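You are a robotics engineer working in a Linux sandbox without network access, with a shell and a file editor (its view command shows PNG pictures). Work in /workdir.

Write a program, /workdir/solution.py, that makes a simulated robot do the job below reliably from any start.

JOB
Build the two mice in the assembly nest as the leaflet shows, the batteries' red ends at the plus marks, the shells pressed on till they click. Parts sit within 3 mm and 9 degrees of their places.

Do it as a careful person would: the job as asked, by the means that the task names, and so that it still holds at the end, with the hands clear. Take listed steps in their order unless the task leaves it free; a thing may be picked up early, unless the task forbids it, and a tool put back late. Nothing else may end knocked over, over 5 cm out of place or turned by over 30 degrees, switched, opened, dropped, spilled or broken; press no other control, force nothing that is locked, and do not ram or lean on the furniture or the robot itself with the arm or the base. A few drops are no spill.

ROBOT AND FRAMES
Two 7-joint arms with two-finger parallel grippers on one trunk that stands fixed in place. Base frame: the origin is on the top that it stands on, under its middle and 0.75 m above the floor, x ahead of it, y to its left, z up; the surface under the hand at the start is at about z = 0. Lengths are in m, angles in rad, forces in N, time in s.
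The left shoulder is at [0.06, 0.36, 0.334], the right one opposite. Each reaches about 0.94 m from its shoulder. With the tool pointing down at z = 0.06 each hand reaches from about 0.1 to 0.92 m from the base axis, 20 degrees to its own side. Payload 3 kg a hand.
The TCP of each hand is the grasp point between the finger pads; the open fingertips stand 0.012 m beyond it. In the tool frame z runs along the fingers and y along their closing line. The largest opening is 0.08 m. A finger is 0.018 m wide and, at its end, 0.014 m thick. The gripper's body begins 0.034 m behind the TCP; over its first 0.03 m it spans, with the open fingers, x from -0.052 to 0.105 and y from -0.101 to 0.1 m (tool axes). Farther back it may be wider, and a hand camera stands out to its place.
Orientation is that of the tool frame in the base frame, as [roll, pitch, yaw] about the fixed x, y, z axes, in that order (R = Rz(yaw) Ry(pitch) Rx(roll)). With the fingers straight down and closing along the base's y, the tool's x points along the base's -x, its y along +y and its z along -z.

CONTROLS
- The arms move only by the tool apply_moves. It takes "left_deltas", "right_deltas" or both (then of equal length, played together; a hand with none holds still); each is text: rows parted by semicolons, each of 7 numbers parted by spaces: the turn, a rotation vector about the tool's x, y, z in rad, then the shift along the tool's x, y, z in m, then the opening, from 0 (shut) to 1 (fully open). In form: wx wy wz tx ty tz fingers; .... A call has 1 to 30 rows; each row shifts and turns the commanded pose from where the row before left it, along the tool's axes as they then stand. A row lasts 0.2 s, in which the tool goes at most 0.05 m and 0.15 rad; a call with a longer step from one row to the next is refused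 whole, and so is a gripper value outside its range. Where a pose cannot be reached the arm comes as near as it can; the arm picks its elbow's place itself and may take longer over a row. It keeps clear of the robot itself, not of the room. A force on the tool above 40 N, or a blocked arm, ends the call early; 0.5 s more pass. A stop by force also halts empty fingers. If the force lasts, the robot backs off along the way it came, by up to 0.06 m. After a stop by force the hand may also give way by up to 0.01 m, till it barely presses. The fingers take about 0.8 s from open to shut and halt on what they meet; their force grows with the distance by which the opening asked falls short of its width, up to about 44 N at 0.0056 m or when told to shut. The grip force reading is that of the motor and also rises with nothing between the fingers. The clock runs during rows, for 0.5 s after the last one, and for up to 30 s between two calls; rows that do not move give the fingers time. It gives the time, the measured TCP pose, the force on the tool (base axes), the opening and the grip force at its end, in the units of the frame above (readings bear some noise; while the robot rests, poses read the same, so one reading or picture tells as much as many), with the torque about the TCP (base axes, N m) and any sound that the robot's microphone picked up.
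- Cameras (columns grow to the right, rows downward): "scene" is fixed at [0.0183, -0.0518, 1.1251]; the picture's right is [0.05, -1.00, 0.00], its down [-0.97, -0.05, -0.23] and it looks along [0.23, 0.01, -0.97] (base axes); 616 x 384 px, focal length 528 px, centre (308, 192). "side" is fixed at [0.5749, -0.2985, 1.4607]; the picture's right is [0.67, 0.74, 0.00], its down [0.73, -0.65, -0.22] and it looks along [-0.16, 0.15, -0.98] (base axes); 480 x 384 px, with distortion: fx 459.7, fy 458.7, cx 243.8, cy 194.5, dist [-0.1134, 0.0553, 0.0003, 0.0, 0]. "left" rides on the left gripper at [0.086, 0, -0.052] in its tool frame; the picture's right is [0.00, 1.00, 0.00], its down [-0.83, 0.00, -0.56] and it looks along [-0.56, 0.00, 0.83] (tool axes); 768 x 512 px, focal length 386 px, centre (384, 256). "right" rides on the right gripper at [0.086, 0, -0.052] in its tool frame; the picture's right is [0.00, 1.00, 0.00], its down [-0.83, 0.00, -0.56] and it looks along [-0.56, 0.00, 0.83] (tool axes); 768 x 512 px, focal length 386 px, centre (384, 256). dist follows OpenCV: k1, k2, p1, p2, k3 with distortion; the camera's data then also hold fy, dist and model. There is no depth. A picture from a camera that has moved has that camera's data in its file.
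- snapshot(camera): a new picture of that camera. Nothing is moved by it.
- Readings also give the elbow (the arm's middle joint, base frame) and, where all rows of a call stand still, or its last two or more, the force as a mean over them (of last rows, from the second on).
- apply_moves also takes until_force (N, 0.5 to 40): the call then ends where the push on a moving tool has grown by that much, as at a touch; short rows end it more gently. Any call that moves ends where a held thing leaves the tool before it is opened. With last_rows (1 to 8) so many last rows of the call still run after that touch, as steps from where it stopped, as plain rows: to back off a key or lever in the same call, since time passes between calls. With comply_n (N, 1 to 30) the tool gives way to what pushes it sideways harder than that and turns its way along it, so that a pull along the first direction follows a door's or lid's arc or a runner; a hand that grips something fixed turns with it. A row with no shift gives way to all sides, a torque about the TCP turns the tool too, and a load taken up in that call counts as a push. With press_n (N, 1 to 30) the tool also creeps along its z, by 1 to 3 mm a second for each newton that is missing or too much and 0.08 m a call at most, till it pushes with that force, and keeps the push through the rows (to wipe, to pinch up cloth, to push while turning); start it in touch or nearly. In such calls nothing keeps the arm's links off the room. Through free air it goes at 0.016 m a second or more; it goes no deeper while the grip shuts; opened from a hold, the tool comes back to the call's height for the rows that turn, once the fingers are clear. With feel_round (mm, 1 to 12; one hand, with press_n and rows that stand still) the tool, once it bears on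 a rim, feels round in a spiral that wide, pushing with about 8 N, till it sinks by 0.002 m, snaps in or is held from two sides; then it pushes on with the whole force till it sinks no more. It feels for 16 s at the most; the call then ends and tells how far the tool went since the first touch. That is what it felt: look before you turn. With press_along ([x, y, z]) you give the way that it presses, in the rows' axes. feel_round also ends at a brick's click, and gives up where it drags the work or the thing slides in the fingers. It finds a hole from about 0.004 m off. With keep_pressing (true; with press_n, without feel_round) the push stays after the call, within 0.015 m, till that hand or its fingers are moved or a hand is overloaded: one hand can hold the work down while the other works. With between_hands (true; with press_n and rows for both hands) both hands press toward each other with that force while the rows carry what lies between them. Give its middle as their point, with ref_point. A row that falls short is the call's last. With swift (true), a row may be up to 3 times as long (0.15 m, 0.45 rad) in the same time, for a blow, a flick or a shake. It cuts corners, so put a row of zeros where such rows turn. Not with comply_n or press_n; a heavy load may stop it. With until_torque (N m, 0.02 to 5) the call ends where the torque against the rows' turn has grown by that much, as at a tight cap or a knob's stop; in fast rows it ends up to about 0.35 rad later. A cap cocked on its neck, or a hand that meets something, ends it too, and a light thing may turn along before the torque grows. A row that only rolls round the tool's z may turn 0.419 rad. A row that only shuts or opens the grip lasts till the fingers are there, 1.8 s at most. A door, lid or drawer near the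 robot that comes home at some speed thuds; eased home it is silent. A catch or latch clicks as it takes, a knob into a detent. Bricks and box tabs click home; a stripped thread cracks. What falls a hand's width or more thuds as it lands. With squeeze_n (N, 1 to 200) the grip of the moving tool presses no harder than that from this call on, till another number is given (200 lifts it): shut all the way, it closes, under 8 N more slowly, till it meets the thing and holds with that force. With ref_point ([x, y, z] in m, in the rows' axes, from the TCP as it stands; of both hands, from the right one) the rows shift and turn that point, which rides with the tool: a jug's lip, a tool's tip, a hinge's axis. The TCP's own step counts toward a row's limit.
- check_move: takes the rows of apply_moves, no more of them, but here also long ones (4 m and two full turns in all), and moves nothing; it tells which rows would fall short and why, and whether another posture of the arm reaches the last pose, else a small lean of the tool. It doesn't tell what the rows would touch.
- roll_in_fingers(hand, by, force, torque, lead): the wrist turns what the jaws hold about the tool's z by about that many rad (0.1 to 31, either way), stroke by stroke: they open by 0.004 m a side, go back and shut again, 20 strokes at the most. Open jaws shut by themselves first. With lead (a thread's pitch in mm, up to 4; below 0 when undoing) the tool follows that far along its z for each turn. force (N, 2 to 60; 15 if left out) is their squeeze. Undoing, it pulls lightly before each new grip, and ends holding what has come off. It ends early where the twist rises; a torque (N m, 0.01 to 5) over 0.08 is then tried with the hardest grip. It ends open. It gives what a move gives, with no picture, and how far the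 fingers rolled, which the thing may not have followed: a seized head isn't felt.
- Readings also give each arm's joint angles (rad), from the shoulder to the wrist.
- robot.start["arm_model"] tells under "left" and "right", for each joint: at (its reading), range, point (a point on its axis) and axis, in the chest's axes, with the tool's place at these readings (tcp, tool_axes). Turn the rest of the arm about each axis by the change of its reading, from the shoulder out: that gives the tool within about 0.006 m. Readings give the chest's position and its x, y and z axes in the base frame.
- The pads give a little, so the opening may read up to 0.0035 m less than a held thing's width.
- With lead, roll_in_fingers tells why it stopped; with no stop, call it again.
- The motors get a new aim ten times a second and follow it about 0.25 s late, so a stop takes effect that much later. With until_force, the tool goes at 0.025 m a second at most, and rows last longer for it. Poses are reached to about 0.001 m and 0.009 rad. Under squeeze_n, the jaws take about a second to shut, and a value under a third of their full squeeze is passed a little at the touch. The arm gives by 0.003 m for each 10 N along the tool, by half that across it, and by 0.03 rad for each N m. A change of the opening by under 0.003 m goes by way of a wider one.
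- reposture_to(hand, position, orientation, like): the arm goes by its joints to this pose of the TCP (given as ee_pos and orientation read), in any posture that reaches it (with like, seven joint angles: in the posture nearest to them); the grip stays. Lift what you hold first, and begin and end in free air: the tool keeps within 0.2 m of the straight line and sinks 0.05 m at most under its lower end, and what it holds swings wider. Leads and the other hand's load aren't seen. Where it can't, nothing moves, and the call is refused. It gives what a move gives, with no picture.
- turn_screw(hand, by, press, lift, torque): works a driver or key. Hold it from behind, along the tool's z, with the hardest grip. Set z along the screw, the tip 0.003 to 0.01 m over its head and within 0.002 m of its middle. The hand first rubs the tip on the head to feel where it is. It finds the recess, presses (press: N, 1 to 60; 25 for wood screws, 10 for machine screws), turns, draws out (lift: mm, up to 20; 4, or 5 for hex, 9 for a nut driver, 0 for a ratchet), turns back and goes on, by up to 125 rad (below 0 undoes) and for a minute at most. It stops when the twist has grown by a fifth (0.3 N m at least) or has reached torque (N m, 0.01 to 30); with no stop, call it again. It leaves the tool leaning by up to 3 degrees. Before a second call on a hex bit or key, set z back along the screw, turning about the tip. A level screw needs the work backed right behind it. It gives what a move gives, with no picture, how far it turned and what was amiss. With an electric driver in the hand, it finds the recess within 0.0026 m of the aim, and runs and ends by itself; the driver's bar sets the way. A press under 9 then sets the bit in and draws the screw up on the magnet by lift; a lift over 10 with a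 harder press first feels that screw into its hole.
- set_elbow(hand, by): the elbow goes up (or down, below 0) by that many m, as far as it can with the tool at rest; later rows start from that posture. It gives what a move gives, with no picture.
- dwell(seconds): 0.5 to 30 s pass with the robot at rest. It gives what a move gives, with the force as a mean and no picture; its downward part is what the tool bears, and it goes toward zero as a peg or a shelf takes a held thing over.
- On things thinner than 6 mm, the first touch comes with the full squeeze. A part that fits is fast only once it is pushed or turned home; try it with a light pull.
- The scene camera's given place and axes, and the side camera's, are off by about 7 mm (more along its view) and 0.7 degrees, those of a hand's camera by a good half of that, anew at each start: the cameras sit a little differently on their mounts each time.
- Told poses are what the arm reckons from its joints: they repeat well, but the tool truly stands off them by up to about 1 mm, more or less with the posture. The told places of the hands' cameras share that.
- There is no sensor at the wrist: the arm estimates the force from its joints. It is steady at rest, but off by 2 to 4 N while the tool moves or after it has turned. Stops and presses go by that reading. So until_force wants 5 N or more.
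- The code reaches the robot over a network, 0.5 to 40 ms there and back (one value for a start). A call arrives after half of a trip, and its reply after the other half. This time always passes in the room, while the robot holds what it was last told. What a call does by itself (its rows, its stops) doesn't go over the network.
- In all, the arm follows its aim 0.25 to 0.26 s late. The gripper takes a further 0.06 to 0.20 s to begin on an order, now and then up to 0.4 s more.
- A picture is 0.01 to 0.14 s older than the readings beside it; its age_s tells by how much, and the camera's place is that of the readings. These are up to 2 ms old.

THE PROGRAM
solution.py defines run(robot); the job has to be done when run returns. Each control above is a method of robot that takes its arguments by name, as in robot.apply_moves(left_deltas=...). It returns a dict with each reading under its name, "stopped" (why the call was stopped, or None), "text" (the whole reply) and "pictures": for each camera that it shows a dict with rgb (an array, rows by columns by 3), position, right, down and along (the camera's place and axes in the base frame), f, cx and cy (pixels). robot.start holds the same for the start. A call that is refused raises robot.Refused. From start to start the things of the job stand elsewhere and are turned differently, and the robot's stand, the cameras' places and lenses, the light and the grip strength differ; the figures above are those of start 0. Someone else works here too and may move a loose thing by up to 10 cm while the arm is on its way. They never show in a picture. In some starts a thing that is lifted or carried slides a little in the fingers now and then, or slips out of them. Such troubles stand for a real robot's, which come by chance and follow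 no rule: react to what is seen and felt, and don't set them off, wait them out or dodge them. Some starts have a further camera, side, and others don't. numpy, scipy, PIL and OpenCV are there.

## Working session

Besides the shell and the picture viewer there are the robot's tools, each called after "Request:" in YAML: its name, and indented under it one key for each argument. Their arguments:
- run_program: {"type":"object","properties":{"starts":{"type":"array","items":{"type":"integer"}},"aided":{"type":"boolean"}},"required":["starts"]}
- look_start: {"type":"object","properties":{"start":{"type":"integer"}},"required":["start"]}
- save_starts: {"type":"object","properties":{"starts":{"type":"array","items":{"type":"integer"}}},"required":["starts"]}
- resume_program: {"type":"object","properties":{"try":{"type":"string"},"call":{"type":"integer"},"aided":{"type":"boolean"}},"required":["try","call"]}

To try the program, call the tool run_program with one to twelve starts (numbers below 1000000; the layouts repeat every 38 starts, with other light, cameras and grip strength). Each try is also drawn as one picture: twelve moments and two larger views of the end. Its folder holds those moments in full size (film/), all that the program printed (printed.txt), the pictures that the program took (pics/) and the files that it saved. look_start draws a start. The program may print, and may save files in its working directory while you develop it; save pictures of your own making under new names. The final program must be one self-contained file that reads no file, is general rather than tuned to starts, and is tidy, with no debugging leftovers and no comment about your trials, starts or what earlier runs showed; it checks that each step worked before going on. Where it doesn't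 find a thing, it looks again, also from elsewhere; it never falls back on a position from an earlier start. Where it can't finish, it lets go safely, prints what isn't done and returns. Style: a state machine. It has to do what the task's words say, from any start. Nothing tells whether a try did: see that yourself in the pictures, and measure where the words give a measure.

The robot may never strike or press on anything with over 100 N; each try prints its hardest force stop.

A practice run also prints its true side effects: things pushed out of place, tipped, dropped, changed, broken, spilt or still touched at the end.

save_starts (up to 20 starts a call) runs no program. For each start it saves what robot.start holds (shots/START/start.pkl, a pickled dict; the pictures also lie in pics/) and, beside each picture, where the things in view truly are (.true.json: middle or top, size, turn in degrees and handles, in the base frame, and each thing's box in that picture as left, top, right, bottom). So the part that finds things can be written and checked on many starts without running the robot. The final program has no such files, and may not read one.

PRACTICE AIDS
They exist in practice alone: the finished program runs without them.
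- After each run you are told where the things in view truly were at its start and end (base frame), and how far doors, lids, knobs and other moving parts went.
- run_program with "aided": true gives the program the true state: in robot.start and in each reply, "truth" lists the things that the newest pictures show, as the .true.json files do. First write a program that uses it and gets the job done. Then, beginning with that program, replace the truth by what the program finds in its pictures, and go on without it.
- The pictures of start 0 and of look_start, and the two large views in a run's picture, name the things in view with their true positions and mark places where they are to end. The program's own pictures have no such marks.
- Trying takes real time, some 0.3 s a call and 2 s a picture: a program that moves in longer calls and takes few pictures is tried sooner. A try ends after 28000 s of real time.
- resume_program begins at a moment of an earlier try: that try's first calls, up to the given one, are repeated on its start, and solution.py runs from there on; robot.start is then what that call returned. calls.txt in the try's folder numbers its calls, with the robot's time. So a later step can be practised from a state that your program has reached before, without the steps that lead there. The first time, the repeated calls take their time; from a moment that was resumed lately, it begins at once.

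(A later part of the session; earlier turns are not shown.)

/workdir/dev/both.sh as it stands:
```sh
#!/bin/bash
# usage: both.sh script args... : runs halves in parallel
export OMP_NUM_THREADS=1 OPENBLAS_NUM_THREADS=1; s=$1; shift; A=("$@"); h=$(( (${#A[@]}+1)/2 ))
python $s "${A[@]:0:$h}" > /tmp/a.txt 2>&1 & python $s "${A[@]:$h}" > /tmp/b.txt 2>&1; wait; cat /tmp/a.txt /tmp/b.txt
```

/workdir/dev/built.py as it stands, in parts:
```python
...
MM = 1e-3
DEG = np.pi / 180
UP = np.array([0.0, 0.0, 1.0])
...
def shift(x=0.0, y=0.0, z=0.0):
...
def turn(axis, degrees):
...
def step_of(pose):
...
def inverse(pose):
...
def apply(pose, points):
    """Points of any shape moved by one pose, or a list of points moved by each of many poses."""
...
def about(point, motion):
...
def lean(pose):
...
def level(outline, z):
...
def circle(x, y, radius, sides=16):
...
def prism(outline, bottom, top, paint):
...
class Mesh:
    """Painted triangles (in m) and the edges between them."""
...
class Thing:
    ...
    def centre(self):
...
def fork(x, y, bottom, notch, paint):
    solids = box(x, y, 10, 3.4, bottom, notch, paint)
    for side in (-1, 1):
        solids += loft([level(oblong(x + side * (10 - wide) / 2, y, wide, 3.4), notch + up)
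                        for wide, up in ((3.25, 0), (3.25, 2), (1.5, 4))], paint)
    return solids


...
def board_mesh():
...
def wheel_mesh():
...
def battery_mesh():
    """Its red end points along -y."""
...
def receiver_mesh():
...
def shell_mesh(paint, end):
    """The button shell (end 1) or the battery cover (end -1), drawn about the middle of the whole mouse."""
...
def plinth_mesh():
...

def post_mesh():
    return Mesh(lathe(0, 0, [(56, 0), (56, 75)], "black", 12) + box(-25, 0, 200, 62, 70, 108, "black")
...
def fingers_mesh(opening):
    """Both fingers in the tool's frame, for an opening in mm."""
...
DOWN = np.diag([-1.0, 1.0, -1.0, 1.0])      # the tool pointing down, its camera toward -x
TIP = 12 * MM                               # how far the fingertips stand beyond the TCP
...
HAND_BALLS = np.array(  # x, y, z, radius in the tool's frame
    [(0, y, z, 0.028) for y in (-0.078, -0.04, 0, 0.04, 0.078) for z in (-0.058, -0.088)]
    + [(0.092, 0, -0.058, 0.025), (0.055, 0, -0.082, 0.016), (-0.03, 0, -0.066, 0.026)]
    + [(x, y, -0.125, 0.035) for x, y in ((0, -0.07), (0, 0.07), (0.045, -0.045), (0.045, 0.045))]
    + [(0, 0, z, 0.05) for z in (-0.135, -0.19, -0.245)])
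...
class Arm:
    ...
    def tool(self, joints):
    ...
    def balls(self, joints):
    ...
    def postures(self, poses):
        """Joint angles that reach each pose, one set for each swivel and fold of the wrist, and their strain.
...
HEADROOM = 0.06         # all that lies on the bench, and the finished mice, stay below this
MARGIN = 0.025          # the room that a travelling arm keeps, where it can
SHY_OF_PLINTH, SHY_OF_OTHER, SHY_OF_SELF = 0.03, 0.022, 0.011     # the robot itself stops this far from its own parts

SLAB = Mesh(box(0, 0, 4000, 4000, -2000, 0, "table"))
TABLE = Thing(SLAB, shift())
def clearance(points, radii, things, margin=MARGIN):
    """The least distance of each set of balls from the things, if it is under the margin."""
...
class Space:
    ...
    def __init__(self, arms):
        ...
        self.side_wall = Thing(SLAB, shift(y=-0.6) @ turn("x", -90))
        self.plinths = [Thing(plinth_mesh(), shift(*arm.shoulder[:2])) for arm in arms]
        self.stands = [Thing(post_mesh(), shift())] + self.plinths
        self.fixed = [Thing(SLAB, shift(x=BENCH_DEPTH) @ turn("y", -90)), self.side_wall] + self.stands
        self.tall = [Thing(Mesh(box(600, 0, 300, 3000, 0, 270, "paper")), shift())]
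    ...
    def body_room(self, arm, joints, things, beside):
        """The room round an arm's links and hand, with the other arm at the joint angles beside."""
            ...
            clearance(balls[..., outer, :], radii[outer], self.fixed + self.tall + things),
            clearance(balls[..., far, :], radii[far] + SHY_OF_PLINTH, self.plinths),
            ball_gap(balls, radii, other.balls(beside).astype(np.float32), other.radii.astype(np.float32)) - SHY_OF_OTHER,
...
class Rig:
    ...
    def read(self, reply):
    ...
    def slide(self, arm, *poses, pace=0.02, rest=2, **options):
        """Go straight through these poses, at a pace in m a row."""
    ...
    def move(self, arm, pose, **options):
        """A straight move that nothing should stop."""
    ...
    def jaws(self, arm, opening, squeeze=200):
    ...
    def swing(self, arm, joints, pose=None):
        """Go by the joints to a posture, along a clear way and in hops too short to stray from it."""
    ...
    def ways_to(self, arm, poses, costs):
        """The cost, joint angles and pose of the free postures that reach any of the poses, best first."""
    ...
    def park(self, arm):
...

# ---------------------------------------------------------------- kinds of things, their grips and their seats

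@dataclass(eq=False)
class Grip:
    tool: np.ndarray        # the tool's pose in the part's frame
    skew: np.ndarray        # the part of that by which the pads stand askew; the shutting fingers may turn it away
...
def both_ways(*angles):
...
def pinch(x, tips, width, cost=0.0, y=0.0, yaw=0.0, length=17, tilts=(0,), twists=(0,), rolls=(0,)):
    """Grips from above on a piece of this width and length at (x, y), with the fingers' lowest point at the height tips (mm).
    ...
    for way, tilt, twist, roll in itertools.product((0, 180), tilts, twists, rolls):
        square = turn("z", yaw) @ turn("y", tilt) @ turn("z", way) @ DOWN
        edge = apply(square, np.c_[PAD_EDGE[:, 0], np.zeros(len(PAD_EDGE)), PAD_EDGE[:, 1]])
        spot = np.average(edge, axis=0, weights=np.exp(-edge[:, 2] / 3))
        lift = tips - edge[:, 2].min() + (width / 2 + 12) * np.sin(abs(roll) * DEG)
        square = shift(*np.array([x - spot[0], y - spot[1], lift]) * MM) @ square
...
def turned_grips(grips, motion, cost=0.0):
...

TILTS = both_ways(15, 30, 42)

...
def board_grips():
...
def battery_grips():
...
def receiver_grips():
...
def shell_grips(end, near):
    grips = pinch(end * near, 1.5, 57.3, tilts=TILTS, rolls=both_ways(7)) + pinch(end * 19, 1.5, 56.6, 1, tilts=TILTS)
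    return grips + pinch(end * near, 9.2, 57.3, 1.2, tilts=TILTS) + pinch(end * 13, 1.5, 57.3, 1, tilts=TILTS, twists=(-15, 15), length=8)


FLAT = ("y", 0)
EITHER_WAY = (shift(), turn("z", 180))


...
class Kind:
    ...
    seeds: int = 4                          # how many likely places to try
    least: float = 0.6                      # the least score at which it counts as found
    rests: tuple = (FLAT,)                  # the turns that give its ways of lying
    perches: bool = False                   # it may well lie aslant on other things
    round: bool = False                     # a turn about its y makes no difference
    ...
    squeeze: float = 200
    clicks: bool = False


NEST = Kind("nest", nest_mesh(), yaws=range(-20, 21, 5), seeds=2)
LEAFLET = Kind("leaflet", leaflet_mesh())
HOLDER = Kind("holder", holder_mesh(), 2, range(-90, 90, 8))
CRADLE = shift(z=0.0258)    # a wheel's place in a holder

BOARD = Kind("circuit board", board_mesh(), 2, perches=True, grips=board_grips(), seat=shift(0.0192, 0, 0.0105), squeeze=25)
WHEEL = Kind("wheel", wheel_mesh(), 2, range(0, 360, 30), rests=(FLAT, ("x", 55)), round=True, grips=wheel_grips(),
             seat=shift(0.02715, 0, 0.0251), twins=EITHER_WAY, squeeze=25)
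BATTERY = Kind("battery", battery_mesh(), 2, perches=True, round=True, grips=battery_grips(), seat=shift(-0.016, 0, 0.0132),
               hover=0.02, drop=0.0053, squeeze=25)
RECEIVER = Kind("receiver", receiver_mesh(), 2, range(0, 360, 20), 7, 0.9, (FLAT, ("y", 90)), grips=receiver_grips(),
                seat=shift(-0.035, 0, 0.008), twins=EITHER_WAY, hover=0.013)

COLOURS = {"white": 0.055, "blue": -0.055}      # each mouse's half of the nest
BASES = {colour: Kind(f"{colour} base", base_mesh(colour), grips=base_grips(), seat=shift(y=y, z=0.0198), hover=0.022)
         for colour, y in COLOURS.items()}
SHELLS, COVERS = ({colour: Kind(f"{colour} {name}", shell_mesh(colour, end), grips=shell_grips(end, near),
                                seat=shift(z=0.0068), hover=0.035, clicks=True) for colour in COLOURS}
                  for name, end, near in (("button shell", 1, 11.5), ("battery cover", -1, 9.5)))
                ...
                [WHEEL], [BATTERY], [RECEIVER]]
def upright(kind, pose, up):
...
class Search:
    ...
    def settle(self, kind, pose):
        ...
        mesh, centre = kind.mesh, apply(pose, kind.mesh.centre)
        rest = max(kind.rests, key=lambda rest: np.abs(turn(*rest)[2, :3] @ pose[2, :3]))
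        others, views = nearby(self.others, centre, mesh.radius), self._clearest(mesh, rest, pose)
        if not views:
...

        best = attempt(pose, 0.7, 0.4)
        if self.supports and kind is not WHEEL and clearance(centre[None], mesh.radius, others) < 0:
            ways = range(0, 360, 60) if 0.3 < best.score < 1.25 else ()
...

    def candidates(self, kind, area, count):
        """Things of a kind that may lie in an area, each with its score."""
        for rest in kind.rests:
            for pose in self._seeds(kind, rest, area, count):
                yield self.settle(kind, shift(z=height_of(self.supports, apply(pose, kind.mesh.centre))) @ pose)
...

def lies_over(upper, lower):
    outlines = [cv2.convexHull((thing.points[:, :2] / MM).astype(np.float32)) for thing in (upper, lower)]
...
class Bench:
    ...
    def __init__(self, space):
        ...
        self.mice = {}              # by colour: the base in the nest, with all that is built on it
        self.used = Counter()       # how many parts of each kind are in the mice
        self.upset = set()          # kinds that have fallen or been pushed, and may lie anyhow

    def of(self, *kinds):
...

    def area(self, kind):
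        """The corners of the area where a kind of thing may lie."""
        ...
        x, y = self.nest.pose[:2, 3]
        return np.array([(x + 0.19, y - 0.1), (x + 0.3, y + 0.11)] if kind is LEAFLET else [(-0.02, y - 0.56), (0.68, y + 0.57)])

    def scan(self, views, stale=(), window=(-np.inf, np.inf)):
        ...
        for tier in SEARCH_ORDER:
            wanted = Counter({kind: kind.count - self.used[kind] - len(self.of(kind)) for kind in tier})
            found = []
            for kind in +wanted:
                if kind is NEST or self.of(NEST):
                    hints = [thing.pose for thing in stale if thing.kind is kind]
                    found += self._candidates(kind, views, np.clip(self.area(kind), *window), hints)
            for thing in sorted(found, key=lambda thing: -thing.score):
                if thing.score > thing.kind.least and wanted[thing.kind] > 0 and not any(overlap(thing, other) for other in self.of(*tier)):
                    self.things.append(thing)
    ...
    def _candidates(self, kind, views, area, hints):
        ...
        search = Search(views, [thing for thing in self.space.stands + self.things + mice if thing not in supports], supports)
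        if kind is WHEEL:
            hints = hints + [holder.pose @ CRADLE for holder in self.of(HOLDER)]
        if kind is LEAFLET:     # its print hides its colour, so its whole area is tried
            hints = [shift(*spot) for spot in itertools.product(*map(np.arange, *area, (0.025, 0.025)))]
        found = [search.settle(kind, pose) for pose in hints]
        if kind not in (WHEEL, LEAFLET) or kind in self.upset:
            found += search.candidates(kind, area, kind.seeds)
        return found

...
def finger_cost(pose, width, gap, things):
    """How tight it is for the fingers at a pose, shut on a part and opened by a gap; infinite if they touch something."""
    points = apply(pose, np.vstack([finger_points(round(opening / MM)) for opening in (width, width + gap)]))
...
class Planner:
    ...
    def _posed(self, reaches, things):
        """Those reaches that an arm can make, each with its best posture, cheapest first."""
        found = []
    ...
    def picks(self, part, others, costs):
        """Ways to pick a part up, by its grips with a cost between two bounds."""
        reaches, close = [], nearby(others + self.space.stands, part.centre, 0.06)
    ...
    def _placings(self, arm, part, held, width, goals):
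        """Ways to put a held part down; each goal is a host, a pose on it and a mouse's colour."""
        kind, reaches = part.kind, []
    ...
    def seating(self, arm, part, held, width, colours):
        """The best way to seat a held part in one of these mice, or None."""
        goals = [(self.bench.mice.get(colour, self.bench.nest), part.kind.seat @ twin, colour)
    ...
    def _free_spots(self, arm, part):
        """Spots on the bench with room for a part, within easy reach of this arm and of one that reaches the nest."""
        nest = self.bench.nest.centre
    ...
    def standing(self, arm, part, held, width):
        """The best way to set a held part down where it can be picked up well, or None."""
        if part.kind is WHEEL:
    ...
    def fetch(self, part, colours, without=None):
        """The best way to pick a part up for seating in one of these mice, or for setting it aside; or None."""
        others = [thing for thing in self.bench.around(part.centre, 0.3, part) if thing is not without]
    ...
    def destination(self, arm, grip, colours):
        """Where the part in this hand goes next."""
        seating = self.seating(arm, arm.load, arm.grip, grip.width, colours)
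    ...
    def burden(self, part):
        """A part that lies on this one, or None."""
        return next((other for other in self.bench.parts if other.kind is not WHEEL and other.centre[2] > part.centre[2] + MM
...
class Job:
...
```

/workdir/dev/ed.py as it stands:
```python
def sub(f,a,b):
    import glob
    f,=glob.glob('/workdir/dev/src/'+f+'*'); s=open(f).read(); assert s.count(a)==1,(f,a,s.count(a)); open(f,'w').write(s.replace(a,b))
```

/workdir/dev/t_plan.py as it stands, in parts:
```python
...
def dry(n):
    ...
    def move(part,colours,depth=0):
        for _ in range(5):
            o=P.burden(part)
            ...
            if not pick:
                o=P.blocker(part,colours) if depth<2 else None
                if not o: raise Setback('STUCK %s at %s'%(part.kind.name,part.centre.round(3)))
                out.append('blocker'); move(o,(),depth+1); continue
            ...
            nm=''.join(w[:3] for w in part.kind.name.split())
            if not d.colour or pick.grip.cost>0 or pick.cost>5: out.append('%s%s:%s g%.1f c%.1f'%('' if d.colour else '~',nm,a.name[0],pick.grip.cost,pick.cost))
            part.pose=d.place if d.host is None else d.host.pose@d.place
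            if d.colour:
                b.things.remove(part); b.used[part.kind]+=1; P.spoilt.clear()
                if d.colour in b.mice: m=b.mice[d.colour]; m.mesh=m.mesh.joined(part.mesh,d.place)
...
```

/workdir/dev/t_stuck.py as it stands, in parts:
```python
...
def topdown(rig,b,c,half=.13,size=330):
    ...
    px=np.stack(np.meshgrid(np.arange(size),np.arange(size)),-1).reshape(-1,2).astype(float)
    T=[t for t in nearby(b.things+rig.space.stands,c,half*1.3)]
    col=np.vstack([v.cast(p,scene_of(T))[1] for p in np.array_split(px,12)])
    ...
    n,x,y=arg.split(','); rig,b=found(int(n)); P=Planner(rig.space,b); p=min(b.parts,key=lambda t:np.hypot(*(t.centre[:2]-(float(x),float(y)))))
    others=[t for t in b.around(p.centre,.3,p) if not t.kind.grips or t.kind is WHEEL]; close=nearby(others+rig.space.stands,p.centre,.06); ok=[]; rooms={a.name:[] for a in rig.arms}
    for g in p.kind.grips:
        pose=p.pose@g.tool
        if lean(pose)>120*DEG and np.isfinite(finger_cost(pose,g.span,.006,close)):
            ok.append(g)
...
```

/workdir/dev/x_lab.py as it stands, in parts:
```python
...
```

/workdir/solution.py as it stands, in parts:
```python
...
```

```bash
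cat /workdir/runs/023_start0/log.txt
```

```text
0.5 70 1 r 119 z 65 hand 46 fingers 34 ow 1: the arm would meet the robot's body; short by 0.066 m and 0.0 rad; n
0.5 70 1 r 119 z 121 hand 50 fingers 34 ow 1: the arm would meet the robot's body; short by 0.044 m and 0.0 rad; n
0.9 70 1 r 119 z 65 hand 46 fingers 34 ow 1: the arm would meet the robot's body; short by 0.066 m and 0.0 rad; n
0.9 70 1 r 120 z 122 hand 55 fingers 35 ow 1: the arm would meet the robot's body; short by 0.046 m and 0.0 rad; n
no way 1.4 70
no way 1.7 70
0.7 55 0 r 121 z 67 hand 60 fingers 35 ow 1: the arm would meet the robot's body; short by 0.068 m and 0.0 rad; n
0.7 55 0 r 120 z 122 hand 60 fingers 35 ow 1: the arm would meet the robot's body; short by 0.046 m and 0.0 rad; n
1.4 55 0 r 119 z 65 hand 52 fingers 31 ow 1: the arm would meet the robot's body; short by 0.066 m and 0.0 rad; n
1.4 55 0 r 119 z 121 hand 58 fingers 30 ow 1: the arm would meet the robot's body; short by 0.044 m and 0.0 rad; n
0.7 80 1 r 119 z 64 hand 63 fingers 34 ow 1: the arm would meet the robot's body; short by 0.065 m and 0.0 rad; a
0.7 80 1 r 119 z 121 hand 72 fingers 34 ow 1: the arm would meet the robot's body; short by 0.044 m and 0.0 rad; n
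y 0 model z 12.0 touch z 12.6 True [ 0.8  2.1 -1.1] stopped in row 10 (left hand): the force on the tool changed
y -28 model z 17.0 touch z 15.5 True [0.4 0.2 0.5] stopped in row 11 (left hand): the force on the tool changed
y -35 model z 30.3 touch z 15.6 True [-1.1  1.1  0.2] stopped in row 18 (left hand): the force on the tool changed
y -42 model z 43.5 touch z 27.4 True [0.  0.4 2.5] stopped in row 18 (left hand): the force on the tool changed
y -50 model z 58.2 touch z 42.0 True [-0.8 -0.6  0.5] stopped in row 18 (left hand): the force on the tool changed
none y 55
none y 62
none y 70
none y 78
x 30 model z 17.6 touch z 17.8 True [ 0.7 -0.7 -1.6] stopped in row 11 (left hand): the force on the tool changed
x 45 model z 42.1 touch z 40.7 True [-1.3 -0.9 -0.2] stopped in row 11 (left hand): the force on the tool changed
white button shell [([0.334, 0.269, 0.015], 136.0, 0)]
touch -1.4793443516252571 [-1.4  1.2  1.5]
[-1.4  0.5  3.3]
True [-0.3  1.2 -0.9] [-49.2  -0.9  -0.4]
[([0.328, 0.269, 0.015], 137.0, 0)]
white battery cover [([0.372, 0.398, 0.015], -150.0, 0)]
touch 0.5512025494681522 [-0.4 -1.6  1.5]
[ 0.  -1.2  6.5]
True [-0.6  0.1 -1.8] [-40.4  -0.2   0.6]
[([0.37, 0.403, 0.015], -151.0, 0)]
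red-tipped battery [([0.59, 0.208, 0.005], 135.0, 0), ([0.457, -0.506, 0.005], -18.0, 0)]
touch 2.38961530774039 [ 0.1 -1.3  1. ]
[-1.2 -0.2  5.1]
True [-0.1  1.1  0.2] [-40.2   0.3   0.2]
[([0.575, 0.211, 0.005], 135.0, 90), ([0.457, -0.506, 0.005], -18.0, 0)]
```

```bash
cd /workdir/dev
cat > /tmp/e2.py <<'E'
import sys; sys.path.insert(0,'/workdir/dev')
from ed import sub
# ---- shapes
sub('d_','''    + [(0.092, 0, -0.058, 0.025), (0.055, 0, -0.082, 0.016), (-0.03, 0, -0.066, 0.026)]''',
'''    + [(0.085, y, -0.066, 0.02) for y in (-0.01, 0.01)] + [(0.055, 0, -0.082, 0.016), (-0.03, 0, -0.066, 0.026)]''')
sub('b_','''def post_mesh():''','''def berth_mesh():
    """The space round a plinth that the robot won't let a hand into."""
    front = np.roll(circle(0, 0, 102, 32), 8, axis=0)[:17]
    return Mesh(prism(np.vstack([front, [(-165, 90), (-165, -90)]]), -100, 330, "white"))


def post_mesh():''')
sub('e_','''SHY_OF_PLINTH, SHY_OF_OTHER, SHY_OF_SELF = 0.03, 0.022, 0.011     # the robot itself stops this far from its own parts
''','''SHY_OF_OTHER, SHY_OF_SELF = 0.022, 0.011    # the robot stops an arm this far from the other one, and from itself
''')
sub('e_','''        self.plinths = [Thing(plinth_mesh(), shift(*arm.shoulder[:2])) for arm in arms]
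        self.stands = [Thing(post_mesh(), shift())] + self.plinths
''','''        self.berths = [Thing(berth_mesh(), shift(*arm.shoulder[:2])) for arm in arms]
        self.stands = [Thing(post_mesh(), shift())] + [Thing(plinth_mesh(), shift(*arm.shoulder[:2])) for arm in arms]
''')
sub('e_','''clearance(balls[..., far, :], radii[far] + SHY_OF_PLINTH, self.plinths),''','''clearance(balls[..., far, :], radii[far], self.berths),''')
# ---- kinds
sub('g_','''        square = turn("z", yaw) @ turn("y", tilt) @ turn("z", way) @ DOWN
''','''        square = turn("z", yaw) @ turn("y", tilt) @ turn("z", way) @ DOWN
        if square[2, 0] < -0.7:     # the camera would hang lower than the fingers
            continue
''')
sub('g_','''TILTS = both_ways(15, 30, 42)''','''TILTS = both_ways(15, 30, 42, 55)''')
sub('g_','''    for side in (-1, 1):
        lying = about(np.array([0, 0, 14.8 * MM]), turn("y", side * 90))
        grips += turned_grips(pinch(0, 12, 15.6, tilts=-side * np.array([0, 45, 50, 55])), lying, 1)
    return grips
''','''    for side, (axis, width, yaw) in itertools.product((-90, 90), (("y", 15.6, 0), ("x", 7.5, 90))):
        lying = about(14.8 * MM * UP, turn(axis, side))
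        grips += turned_grips(pinch(0, 12, width, yaw=yaw, tilts=both_ways(25)), lying, 1)
        raising = turned_grips(pinch(0, 12, width, yaw=yaw, tilts=(-52, -47, 47, 52)), lying)
        grips += [replace(grip, cost=SURE / 2) for grip in raising if lean(grip.tool) > 90 * DEG]
    return grips
''')
sub('g_','''    return grips + pinch(end * near, 9.2, 57.3, 1.2, tilts=TILTS) + pinch(end * 13, 1.5, 57.3, 1, tilts=TILTS, twists=(-15, 15), length=8)
''','''    grips += pinch(end * near, 9.2, 57.3, 1.2, tilts=TILTS) + pinch(end * 13, 1.5, 57.3, 1, tilts=TILTS, twists=(-15, 15), length=8)
    over = about(np.array([end * near, 0, 3.5]) * MM, turn("y", end * 164))
    return grips + turned_grips(pinch(end * near, -3, 57.3, tilts=both_ways(20, 36, 42, 55)), over, 1)
''')
sub('g_','''FLAT = ("y", 0)
''','''FLAT = ("y", 0)
TOPPLES = [("y", angle) for angle in (-25, 25, -50, 50)]    # let go at such a slant, a part falls flat
''')
sub('g_','''# ---------------------------------------------------------------- kinds of things, their grips and their seats
''','''# ---------------------------------------------------------------- kinds of things, their grips and their seats

SURE = 0.1      # grips that cost less are the ones to seat a part from

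''')
sub('g_','''    least: float = 0.6                      # the least score at which it counts as found
    rests: tuple = (FLAT,)                  # the turns that give its ways of lying
''','''    least: float = 0.6                      # the least score at which it is worth a closer look
    plain: float = 1.0                      # the score that it should reach from close by
    rests: tuple = (FLAT,)                  # the turns that give its ways of lying
    falls: tuple = ()                       # further ways of lying after a fall
''')
sub('g_','''    clicks: bool = False

''','''    clicks: bool = False

    def rest_at(self, pose):
        """The way of lying that is nearest to a pose."""
        return max(self.rests + self.falls, key=lambda rest: max(turn(*rest)[2, :3] @ (pose @ twin)[2, :3] for twin in self.twins))

''')
sub('g_','''BOARD = Kind("circuit board", board_mesh(), 2, perches=True, grips=board_grips(), seat=shift(0.0192, 0, 0.0105), squeeze=25)
WHEEL = Kind("wheel", wheel_mesh(), 2, range(0, 360, 30), rests=(FLAT, ("x", 55)), round=True,''','''BOARD = Kind("circuit board", board_mesh(), 2, plain=0.9, perches=True, grips=board_grips(), seat=shift(0.0192, 0, 0.0105), squeeze=25)
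WHEEL = Kind("wheel", wheel_mesh(), 2, range(0, 360, 30), plain=0.9, falls=(("x", 55),), round=True,''')
sub('g_','''BATTERY = Kind("battery", battery_mesh(), 2, perches=True, round=True, grips=battery_grips(), seat=shift(-0.016, 0, 0.0132),
               hover=0.02, drop=0.0053, squeeze=25)
RECEIVER = Kind("receiver", receiver_mesh(), 2, range(0, 360, 20), 7, 0.9, (FLAT, ("y", 90)), grips=receiver_grips(),
                seat=shift(-0.035, 0, 0.008), twins=EITHER_WAY, hover=0.013)''','''BATTERY = Kind("battery", battery_mesh(), 2, plain=1.15, perches=True, round=True, grips=battery_grips(),
               seat=shift(-0.016, 0, 0.0132), hover=0.02, drop=0.0053, squeeze=25)
RECEIVER = Kind("receiver", receiver_mesh(), 2, range(0, 360, 20), 7, 0.9, 1.15, (FLAT, ("y", 90)), (("x", 90),),
                grips=receiver_grips(), seat=shift(-0.035, 0, 0.008), twins=EITHER_WAY, hover=0.013)''')
sub('g_','''shell_mesh(colour, end), grips=shell_grips(end, near),
                                seat=shift(z=0.0068), hover=0.035, clicks=True) for colour in COLOURS}''','''shell_mesh(colour, end), plain=1.25, falls=(("y", end * 164),),
                                grips=shell_grips(end, near), seat=shift(z=0.0068), hover=0.035, clicks=True) for colour in COLOURS}''')
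# ---- finder
sub('h_','''        rest = max(kind.rests, key=lambda rest: np.abs(turn(*rest)[2, :3] @ pose[2, :3]))
''','''        rest = kind.rest_at(pose)
''')
sub('h_','''        best = attempt(pose, 0.7, 0.4)
        if self.supports and kind is not WHEEL and clearance(centre[None], mesh.radius, others) < 0:''','''        best = attempt(pose, 0.35, 0.4) if rest is FLAT else attempt(pose, 1, 5)
        if self.supports and not (kind is WHEEL and rest is FLAT) and clearance(centre[None], mesh.radius, others) < 0:''')
sub('h_','''    def candidates(self, kind, area, count):
        """Things of a kind that may lie in an area, each with its score."""
        for rest in kind.rests:
            for pose in self._seeds(kind, rest, area, count):''','''    def candidates(self, kind, rests, area):
        """Things of a kind that may lie in an area, each with its score."""
        for rest in rests:
            for pose in self._seeds(kind, rest, area, kind.seeds):''')
sub('h_','''        self.used = Counter()       # how many parts of each kind are in the mice
        self.upset = set()          # kinds that have fallen or been pushed, and may lie anyhow
''','''        self.built = []             # the parts that are in the mice
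        self.ghosts = []            # things that a closer look didn't bear out
        self.upset = set()          # kinds that have fallen or been moved, and may lie anyhow
''')
sub('h_','''    def area(self, kind):''','''    def missing(self):
        wanted = Counter({kind: kind.count for tier in SEARCH_ORDER for kind in tier})
        return wanted - Counter(thing.kind for thing in self.things + self.built)

    def area(self, kind):''')
sub('h_','''        return np.array([(x + 0.19, y - 0.1), (x + 0.3, y + 0.11)] if kind is LEAFLET else [(-0.02, y - 0.56), (0.68, y + 0.57)])''',
'''        if kind is LEAFLET:
            return np.array([(x + 0.19, y - 0.1), (x + 0.3, y + 0.11)])
        return np.array([(-0.06, y - 0.62), (0.71, y + 0.6)] if kind in self.upset else [(-0.02, y - 0.54), (0.68, y + 0.495)])''')
sub('h_','''            wanted = Counter({kind: kind.count - self.used[kind] - len(self.of(kind)) for kind in tier})
            found = []
            for kind in +wanted:
                if kind is NEST or self.of(NEST):
                    hints = [thing.pose for thing in stale if thing.kind is kind]
                    found += self._candidates(kind, views, np.clip(self.area(kind), *window), hints)
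            for thing in sorted(found, key=lambda thing: -thing.score):
''','''            wanted, found = self.missing(), []
            for kind in tier:
                if wanted[kind] and (kind is NEST or self.of(NEST)):
                    hints = [thing.pose for thing in stale if thing.kind is kind]
                    found += self._candidates(kind, views, np.clip(self.area(kind), *window), hints)
            taken = [thing for thing in self.built if thing.kind in tier]
            for thing in sorted((thing for thing in found if not coincides(thing, taken)), key=lambda thing: -thing.score):
''')
sub('h_','''        if kind is WHEEL:
            hints = hints + [holder.pose @ CRADLE for holder in self.of(HOLDER)]
        if kind is LEAFLET:     # its print hides its colour, so its whole area is tried
            hints = [shift(*spot) for spot in itertools.product(*map(np.arange, *area, (0.025, 0.025)))]
        found = [search.settle(kind, pose) for pose in hints]
        if kind not in (WHEEL, LEAFLET) or kind in self.upset:
            found += search.candidates(kind, area, kind.seeds)
        return found''','''        guesses = [holder.pose @ CRADLE for holder in self.of(HOLDER)] if kind is WHEEL else []
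        rests = () if kind in (WHEEL, LEAFLET) else kind.rests
        if kind is LEAFLET:     # its print hides its colour, so its whole area is tried
            guesses = [shift(*spot) for spot in itertools.product(*map(np.arange, *area, (0.025, 0.025)))]
        if kind in self.upset:
            guesses += [mouse.pose @ kind.seat for mouse in mice if kind not in BASES.values()]
            rests = kind.rests + kind.falls
        found = [search.settle(kind, pose) for pose in guesses] + list(search.candidates(kind, rests, area))
        ghosts = [ghost for ghost in self.ghosts if ghost.kind is kind]
        return [search.settle(kind, pose) for pose in hints] + [thing for thing in found if not coincides(thing, ghosts)]''')
sub('h_','''def lies_over(upper, lower):''','''def coincides(thing, others):
    return any(np.linalg.norm(thing.centre - other.centre) < thing.mesh.radius / 2 for other in others)


def lies_over(upper, lower):''')
E
python /tmp/e2.py
cat > src/i_plan.py <<'E'
# ---------------------------------------------------------------- choosing arms, grips and places

CARRY = HEADROOM + 0.012    # the height at which a load's lowest point travels
DETOUR = 6                  # the cost of setting a part down and gripping it anew
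FUSSY = 8                   # how much more a grip's cost counts when the part is to be seated from it
LEVEL = 100 * DEG           # the fingers always point further down than this
SHOVE = 0.06                # how far a part is pushed out of a tight place


@dataclass(eq=False)
class Reach:
    """How an arm brings its tool down to a pose, to pick a part up, put it down, press it or push it."""
    arm: Arm
    pose: np.ndarray
    rise: float                 # how far above the pose the arm arrives and leaves
    cost: float
    gap: float                  # how much wider than what they hold the fingers open
    joints: np.ndarray = None   # the posture up there
    grip: Grip = None
    host: Thing = None          # what the part is put on, if not on the bench
    place: np.ndarray = None    # the part's pose on the host, or on the bench
    colour: str = None          # the mouse that it is seated in
    drop: float = 0.0           # how far above that place the fingers must let go
    push: np.ndarray = None     # the motion that follows, if the part is pushed

    @property
    def raised(self):
        return shift(z=self.rise) @ self.pose

    @property
    def stations(self):
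        return [self.raised, self.pose] + ([] if self.push is None else [self.push @ self.pose])

    @property
    def target(self):
        return self.host.pose @ self.place if self.host else self.place


@functools.cache
def finger_points(opening):
    mesh = fingers_mesh(opening)
    points = np.vstack([np.linspace(a, b, int(np.linalg.norm(b - a) / 0.003) + 2) for a, b in mesh.points[mesh.edges]])
    return np.unique(points[points[:, 2] > -0.036].round(4), axis=0)


def fingers_at(pose, opening):
    return apply(pose, finger_points(round(opening / MM)))


def finger_cost(pose, width, gap, things):
    """How tight it is for the fingers at a pose, shut on a part and opened by a gap; infinite if they touch something."""
    points = np.vstack([fingers_at(pose, width), fingers_at(pose, width + gap)])
    room, side_room = clearance(np.stack([points, points + 3 * MM * UP]), 0, things + [TABLE], 4 * MM)
    return 2 - side_room / (2 * MM) if room > 0.3 * MM else np.inf


def rise_for(tool, part):
    return max(CARRY - min(part.points[:, 2].min(), tool[2, 3] - TIP), 0.035)


class Planner:
    def __init__(self, space, bench):
        self.space, self.bench = space, bench
        self.spoilt = Counter()     # what has gone wrong with this step so far, as extra cost

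    def _posed(self, reaches, things):
        """Those reaches that an arm can make, each with its best posture, cheapest first."""
        found = []
        for arm in self.space.arms:
            own = [reach for reach in reaches if reach.arm is arm]
            if not own:
                continue
            joints, strain = arm.postures(np.array([reach.stations for reach in own]))
            smooth = np.abs(np.diff(joints, axis=1)).max((1, 3)) < 0.6
            cost = np.where(smooth, strain.max(1), np.inf)
            which, kind = np.nonzero(np.isfinite(cost))
            room = self.space.body_room(arm, joints[which, :, kind], things + [TABLE], self.space.other(arm).rest).min(-1)
            cost[which, kind] += np.where(room > 0.003, 40 * (MARGIN - room), np.inf)
            found += [replace(reach, joints=joints[k, 0, cost[k].argmin()], cost=reach.cost + cost[k].min())
                      for k, reach in enumerate(own) if np.isfinite(cost[k].min())]
        return sorted(found, key=lambda reach: reach.cost)

    def _in_the_way(self, things, point):
        return nearby(things + self.space.stands + self.space.berths + self.space.tall, point, 0.06)

    # ------------------------------------------------------------ picking up

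    def picks(self, part, others, costs):
        """Ways to pick a part up, by its grips with a cost between two bounds."""
        reaches, close = [], self._in_the_way(others, part.centre)
        for grip in part.kind.grips:
            pose = part.pose @ grip.tool
            if costs[0] <= grip.cost < costs[1] and lean(pose) > LEVEL:
                cost, gap = min((finger_cost(pose, grip.span, gap, close) + extra, gap) for gap, extra in ((0.012, 0), (0.006, 0.6)))
                reaches += [Reach(arm, pose, rise_for(pose, part), cost + grip.cost + self.spoilt[arm, grip], gap, grip=grip)
                            for arm in self.space.arms if np.isfinite(cost)]
        return self._posed(reaches, others + [part])

    def fetch(self, part, colours, without=None):
        """The best way to pick a part up for seating in one of these mice, or for setting it aside; or None."""
        others = [thing for thing in self.bench.around(part.centre, 0.3, part) if thing is not without]
        options = []
        for costs in itertools.pairwise((0, 0.5, 1.5, 2.5, np.inf)):
            for pick in self.picks(part, others, costs)[:12]:
                if not options or pick.cost + FUSSY * pick.grip.cost < min(total for total, _, _ in options):
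                    seating = self.seating(pick.arm, part, pick.grip.held, pick.grip.width, colours)
                    options += [(pick.cost + seating.cost + FUSSY * pick.grip.cost, pick, True)] if seating else []
                options.append((pick.cost + self.detour(part), pick, False))
            options.sort(key=lambda option: option[0])
            while options and options[0][0] < costs[1] + self.detour(part) + 1:
                total, pick, direct = options.pop(0)
                if direct or self.standing(pick.arm, part, pick.grip.held, pick.grip.width):
                    return replace(pick, cost=total)
        return None

    def detour(self, part):
        return DETOUR * (3 if part.kind is WHEEL else 1) + self.spoilt[part.kind]

    # ------------------------------------------------------------ putting down

    def _placings(self, arm, part, held, width, goals):
        """Ways to put a held part down; each goal is a host, a pose on it and a mouse's colour."""
        kind, reaches = part.kind, []
        held = upright(kind, held, -UP)
        for host, place, colour in goals:
            goal = replace(part, pose=place if host is None else host.pose @ place)
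            pose = goal.pose @ inverse(held)
            if lean(pose) < LEVEL:
                continue
            fall = 0 if host else max(MM - fingers_at(pose, width)[:, 2].min(), 0)
            drop, gap = (kind.drop, 0.004) if colour and kind.drop else (fall, 0.008)
            pose = shift(z=drop) @ pose
            cost = finger_cost(pose, width, gap, self.bench.around(goal.centre, 0.06, part)) + self.spoilt[arm, colour]
            if np.isfinite(cost) and fall < 0.008:
                reaches.append(Reach(arm, pose, rise_for(pose, goal), cost, gap, host=host, place=place, colour=colour, drop=drop))
        return self._posed(reaches, self.bench.around(self.bench.nest.centre, 1, part))

    def seating(self, arm, part, held, width, colours):
        """The best way to seat a held part in one of these mice, or None."""
        goals = [(self.bench.mice.get(colour, self.bench.nest), part.kind.seat @ twin, colour)
                 for colour in colours for twin in part.kind.twins]
        return next(iter(self._placings(arm, part, held, width, goals)), None)

    def _free_spots(self, arm, part):
        """Spots on the bench with room for a part, within easy reach of this arm and of one that reaches the nest."""
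        nest = self.bench.nest.centre
        spots = np.array([(x, nest[1] + y, 0.004) for x in np.arange(0.14, 0.6, 0.02) for y in np.arange(-0.48, 0.49, 0.02)])
        things = self.bench.around(nest, 1, part) + self.space.stands + self.space.berths + self.space.tall
        room = clearance(spots[:, None], part.mesh.radius, things, 0.05)

        def stretch(arm, points):
            return np.maximum(np.abs(np.linalg.norm((points - arm.shoulder)[..., :2], axis=-1) - 0.51) - 0.17, 0)

        cost = 60 * (0.05 - room) + np.linalg.norm(spots - nest, axis=1) + 20 * stretch(arm, spots)
        cost += 20 * np.min([stretch(other, spots) + stretch(other, nest) for other in self.space.arms], axis=0)
        cost[room < 0.005] = np.inf
        for _ in range(6):
            best = spots[cost.argmin()]
            if np.isfinite(cost.min()):
                yield best[:2]
            cost[np.linalg.norm(spots - best, axis=1) < 0.07] = np.inf

    def standing(self, arm, part, held, width):
        """The best way to set a held part down where it can be picked up well, or None."""
        kind, fallback = part.kind, None
        if kind is WHEEL:
            wheels = [wheel for wheel in self.bench.of(WHEEL) if wheel is not part]
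            goals = [(holder, CRADLE @ twin, None) for holder in self.bench.of(HOLDER) for twin in EITHER_WAY
                     if not any(overlap(holder, wheel) for wheel in wheels)]
            for reach in self._placings(arm, part, held, width, goals):
                return reach
        spots = list(self._free_spots(arm, part))
        for rest in (*kind.rests, *TOPPLES, *kind.falls):
            lying = resting(part.mesh, rest)
            for spot in spots:
                goals = [(None, shift(*spot) @ turn("z", yaw) @ lying @ twin, None)
                         for yaw in range(0, 360, 45) for twin in kind.twins[:1 if rest is FLAT else 2]]
                for reach in self._placings(arm, part, held, width, goals)[:3]:
                    after = replace(part, pose=reach.place @ inverse(lying) @ resting(part.mesh, FLAT) if rest in TOPPLES else reach.place)
                    picks = self.picks(after, self.bench.around(after.centre, 0.2, part), (0, SURE))
                    if any(self._serves_nest(pick.arm) for pick in picks):
                        return reach
                    fallback = fallback or reach
            if fallback:
                return fallback
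        return None

    def _serves_nest(self, arm):
        poses = [self.bench.nest.pose @ shift(x, y, 0.04) @ DOWN for x in (-0.035, 0.027) for y in COLOURS.values()]
        return np.isfinite(arm.postures(np.array(poses))[1].min(1)).all()

    def destination(self, arm, grip, colours):
        """Where the part in this hand goes next."""
        seating = self.seating(arm, arm.load, arm.grip, grip.width, colours)
        if seating and seating.cost + FUSSY * grip.cost < self.detour(arm.load):
            return seating
        return self.standing(arm, arm.load, arm.grip, grip.width) or seating

    def pressing(self, shell, colour):
        """The best way to set two fingertips on the dome of a shell that lies on its seat, or None."""
        mouse, x = self.bench.mice[colour], 0.022 * np.sign(shell.mesh.centre[0])
        poses = [mouse.pose @ shell.kind.seat @ shift(x, 0, shell.mesh.high[2] + TIP) @ twin @ DOWN for twin in EITHER_WAY]
        reaches = [Reach(arm, pose, rise_for(pose, shell), self.spoilt[arm, colour], 0.012, host=mouse, place=shell.kind.seat, colour=colour)
                   for arm in self.space.arms for pose in poses]
        return next(iter(self._posed(reaches, self.bench.around(shell.centre, 1))), None)

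    # ------------------------------------------------------------ parts that can't be gripped as they lie

    def burden(self, part):
        """A part that lies on this one, or None."""
        return next((other for other in self.bench.parts if other.kind is not WHEEL and other.centre[2] > part.centre[2] + MM
                     and other.mesh.radius < part.mesh.radius and lies_over(other, part)), None)

    def neighbours(self, part):
        """The parts round this one that could be moved away, nearest first."""
        others = [other for other in nearby(self.bench.parts, part.centre, 0.1) if other is not part and other.kind is not WHEEL]
        return [other for other in sorted(others, key=lambda other: np.linalg.norm(other.centre - part.centre)) if self.fetch(other, ())]

    def _pushes(self, part, others, angle):
        """Ways to push a part toward a heading with the side of the fingertips."""
        ahead, reaches = turn("z", angle), []
        way, floor = ahead[:3, 0], max(part.points[:, 2].min(), 0)
        close, apart = self._in_the_way(others, part.centre), 0.45 * np.ptp(part.points @ ahead[:3, 1])
        back = np.arange(0, part.mesh.radius + 0.05, 0.003)[:, None, None] * way
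        for gap, grips in ((apart, SPREAD_TIPS), (0, SHUT_TIPS)):
            for grip in grips:
                pose = shift(*part.centre[:2], floor) @ ahead @ grip.tool
                points = fingers_at(pose, gap)[::3]
                room = clearance(np.vstack([points, points + 0.006 * UP]) - back, 0, [part], 0.004)
                pose = shift(*-back[np.flatnonzero(room < 0.003).max(initial=0) + 1 - len(back), 0]) @ pose
                push = shift(*way * (SHOVE + 0.004))
                cost = max(finger_cost(shift(*push[:3, 3] * share) @ pose, gap, 0, close) for share in (0, 0.33, 0.67, 1))
                reaches += [Reach(arm, pose, rise_for(pose, part), cost + grip.cost + self.spoilt[arm, angle], gap, push=push)
                            for arm in self.space.arms if np.isfinite(cost)]
        return self._posed(reaches, others)

    def shove(self, part, colours):
        """The best way to push a part out of a tight place, and whether it should then be fit to grip."""
        others = self.bench.around(part.centre, 0.3, part)
        walls, points = self.space.fixed + self.space.tall, part.points + 2 * MM * UP
        start = clearance(points, 0, others + walls, 0.003)
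        headings = []
        for angle in range(0, 360, 20):
            way = turn("z", angle)[:3, 0] * SHOVE
            if clearance(points + np.array([0.33, 0.67, 1.2])[:, None, None] * way, 0, others + walls).min() >= start:
                headings.append((clearance((part.centre + way)[None], 0, walls + self.space.berths, 0.2)
                                 + clearance((part.centre + way)[None], 0, others, 0.06), angle))
        fallback = None
        for _, angle in sorted(headings, reverse=True):
            for reach in self._pushes(part, others, angle)[:1]:
                if self.fetch(replace(part, pose=reach.push @ part.pose), colours, part):
                    return reach, True
                fallback = fallback or reach
        return fallback, False

    def remedy(self, part, colours):
        """For a part that can't be gripped: a neighbour to set aside, a way to push it, or None."""
        others = self.neighbours(part)
        for other in others:
            if self.fetch(part, colours, other):
                return other
        shove, promising = self.shove(part, colours)
        return shove if promising or not others else others[0]
E
cat > /tmp/e3.py <<'E'
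import sys; sys.path.insert(0,'/workdir/dev')
from ed import sub
sub('g_','''FLAT = ("y", 0)
''','''# How the fingertips may stand to push a part toward +x.
SPREAD_TIPS = [grip for yaw in both_ways(25) for grip in pinch(0, 2, 0, abs(yaw) / 50, yaw=yaw, tilts=both_ways(25, 45))]
SHUT_TIPS = [grip for yaw in range(0, 180, 30) for grip in pinch(0, 2, 0, 1, yaw=yaw, tilts=both_ways(25, 42, 55))]

FLAT = ("y", 0)
''')
E
python /tmp/e3.py
python - <<'E'
s=open('/workdir/dev/t_plan.py').read()
s=s.replace("""                o=P.blocker(part,colours) if depth<2 else None
""","""                o=P.remedy(part,colours) if depth<2 else None
                if isinstance(o,Reach): out.append('SHOVE %s %s gap%.0f tilt%.0f c%.1f'%(part.kind.name,(o.push[:2,3]*1e3).round(),o.gap*1e3,180-lean(o.pose)/DEG,o.cost)); part.pose=o.push@part.pose; continue
""").replace("b.used[part.kind]+=1","b.built.append(part)").replace("range(5)","range(7)").replace("if not d.colour or pick.grip.cost>0 or pick.cost>5:","if pick.grip.cost>2.4 or pick.cost>11 or os.environ.get('V'):")
open('/workdir/dev/t_plan.py','w').write(s)
E
./both.sh t_find.py 28 7 >/dev/null; ./both.sh t_plan.py 9 10 17 20 21 28 30 32 33 34| cut -c1-300
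```

```text
9 52s blocker SHOVE receiver [64.  0.] gap0 tilt0 c1.0 SHOVE receiver [-64.   0.] gap0 tilt0 c1.4 SHOVE receiver [64.  0.] gap0 tilt0 c1.0 SHOVE receiver [-64.   0.] gap0 tilt0 c1.4 SHOVE receiver [64.  0.] gap0 tilt0 c1.0 SHOVE receiver [-64.   0.] gap0 tilt0 c1.4 LOOP receiver
10 23s blocker STUCK battery at [ 0.17 -0.33  0.01]
17 22s nest nest ~whibutshe:r g3.8 c11.1 STUCK blue button shell at [ 0.63 -0.31  0.01]
20 14s whe:r g1.1 c12.5 STUCK battery at [ 0.07 -0.48  0.01]
21 26s nest blocker STUCK battery at [ 0.16 -0.3   0.01]
28 8s nest ~whibutshe:r g4.1 c11.5
30 6s ~rec:r g4.1 c12.9
32 26s nest ~blubutshe:l g2.5 c10.9 SHOVE blue battery cover [64.  0.] gap0 tilt25 c2.9
33 17s nest blocker STUCK battery at [0.44 0.04 0.01]
34 5s 
```

```bash
cd /workdir/dev; sed -i 's/close=nearby(others+rig.space.stands,p.centre,.06)/close=P._in_the_way(others,p.centre)/; s/lean(pose)>120\*DEG/lean(pose)>LEVEL/; s/b.things+rig.space.stands,c,half\*1.3/b.things+rig.space.stands,c,half*1.3/' t_stuck.py; OMP_NUM_THREADS=1 python t_stuck.py 9,.28,-.1 10,.17,-.33 17,.63,-.31 20,.07,-.48 21,.16,-.3 33,.44,.04 32,.54,-.29 1,.249,.345
```

```text
9 receiver [ 0.28 -0.1   0.  ] r [0.51, 0.34] fingers ok 0 {'left': (0, None), 'right': (0, None)}
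10 battery [ 0.17 -0.33  0.01] r [0.7, 0.12] fingers ok 11 {'left': (11, 1.4), 'right': (4, 1.4)}
17 blue button shell [ 0.63 -0.31  0.01] r [0.88, 0.57] fingers ok 112 {'left': (22, -54.4), 'right': (112, -8.7)}
20 battery [ 0.07 -0.48  0.01] r [0.84, 0.12] fingers ok 23 {'left': (0, None), 'right': (8, 1.4)}
21 battery [ 0.16 -0.3   0.01] r [0.66, 0.12] fingers ok 39 {'left': (39, 1.4), 'right': (16, 1.5)}
33 battery [0.44 0.04 0.01] r [0.5, 0.55] fingers ok 12 {'left': (12, -3.6), 'right': (12, -3.6)}
32 blue button shell [ 0.54 -0.29  0.01] r [0.81, 0.48] fingers ok 83 {'left': (37, 5.9), 'right': (81, 5.1)}
1 circuit board [0.25 0.35 0.02] r [0.19, 0.73] fingers ok 104 {'left': (46, 25.0), 'right': (65, 25.0)}
```

View /workdir/v/a.png

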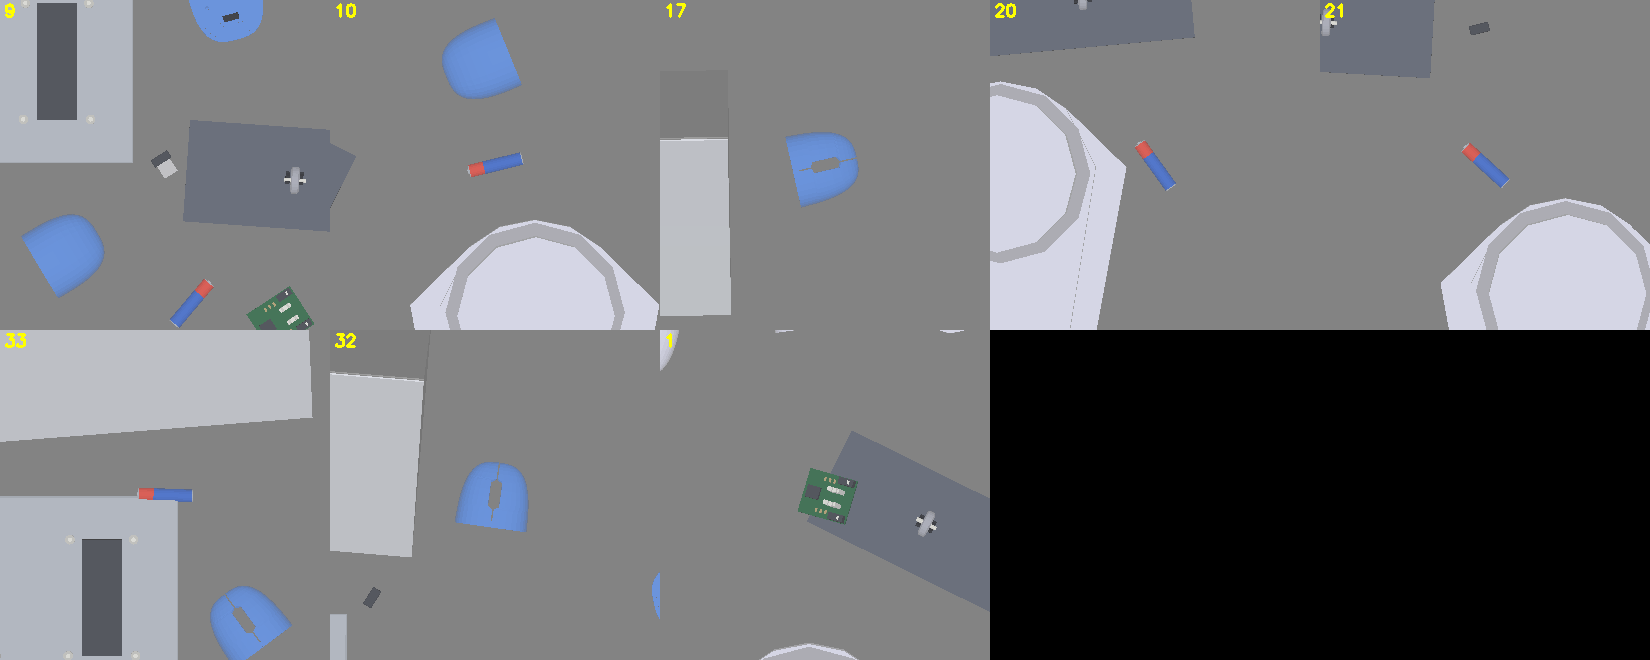

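```bash
cd /workdir/dev; python build.py; cat > x_probe4.py <<'E'
from x_lab import *
def run(robot):
    job=setup(robot,10); rig,sp,b=job.rig,job.space,job.bench; L,R=rig.arms; rng=np.random.default_rng(0); f=open('log.txt','w'); out=[]
    def log(*a): print(*a,file=f,flush=True)
    for A,angs in ((L,(0.,.7,1.3)),(R,(-1.57,))):
      rig.park(sp.other(A)); rig.jaws(A,0); c=R.shoulder*(1,1,0)
      for ang in angs:
        for tilt,cam in ((50,1),(62,1),(33,0),(55,0)):
            d=np.array([np.cos(ang),np.sin(ang),0]); Rr=turn('z',np.degrees(ang))@turn('y',tilt)@turn('z',0 if cam else 180)@DOWN
            P0=shift(*(c+d*.16+(0,0,.15)))@Rr; W=rig.ways_to(A,[P0],0)
            if not W: log('no way',ang,tilt); continue
            try: rig.swing(A,W[0][1],P0)
            except Setback as e: log(e); continue
            res=[]
            for z in (.014,.035):
              for op in (0,.7):
                P1=shift(*(c+d*.16+(0,0,z)))@Rr; P=shift(*(c+d*.08+(0,0,z)))@Rr
                rows='; '.join(' '.join('%.5f'%v for v in (*s[3:],*s[:3],op)) for s in (step_of(inverse(A.aim)@P1),step_of(inverse(P1)@P)))
                txt=robot.check_move(**{A.name+'_deltas':rows})['text']; m=re.findall(r'row (\d): ([^;]*); short by ([\d.]+)',txt)
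                res.append('z%.0f op%.1f %s'%(z*1e3,op,[(k,w[-9:],80+round(float(v)*1e3)) for k,w,v in m]))
                if z>.02: break
            log(A.name,ang,tilt,cam,'; '.join(res))
    rig.park(R)
    for tilt in (52,58,66,75):
        for _ in range(3000):
            A=rig.arms[rng.integers(2)]
            P=shift(rng.uniform(.1,.55),rng.uniform(-.5,.4),0)@turn('z',rng.uniform(0,360))@turn('y',tilt)@DOWN
            P[2,3]-=min((apply(P,HAND_BALLS[:,:3])[:,2]-HAND_BALLS[:,3]).min(),apply(P,finger_points(0))[:,2].min())
            lo,hi=shift(z=-.012)@P,shift(z=.08)@P
            if clearance(apply(lo,HAND_BALLS[:,:3]),HAND_BALLS[:,3],b.things)<.004 or clearance(apply(lo,finger_points(0)),0,b.things)<.01: continue
            J,st=A.postures(np.array([lo,hi])); k=st.max(0).argmin()
            if st[:,k].max()<4 and np.abs(J[0,k]-J[1,k]).max()<.5 and sp.body_room(A,J[:,k],b.things,sp.other(A).rest).min()>.004 and (A.balls(J[0,k])[3:17,2]-A.radii[3:17]).min()>.0: break
        else: log('none',tilt); continue
        rig.park(sp.other(A))
        try: rig.swing(A,J[1,k],hi)
        except Setback as e: log(e); continue
        rig.move(A,shift(z=.015)@P); hit=not rig.slide(A,shift(z=-.018)@P,pace=.002,rest=0,until_force=6)
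        log(tilt,A.name,'model z %.1f'%(P[2,3]*1e3),'touch z %.1f'%(A.pose[2,3]*1e3),hit,P[:2,3].round(2),st[:,k].max()); rig.move(A,hi)
E
printf "import sys; sys.path.insert(0,'/workdir/dev')\nfrom x_probe4 import run\n" > ../solution.py
```

```text
(no output)
```

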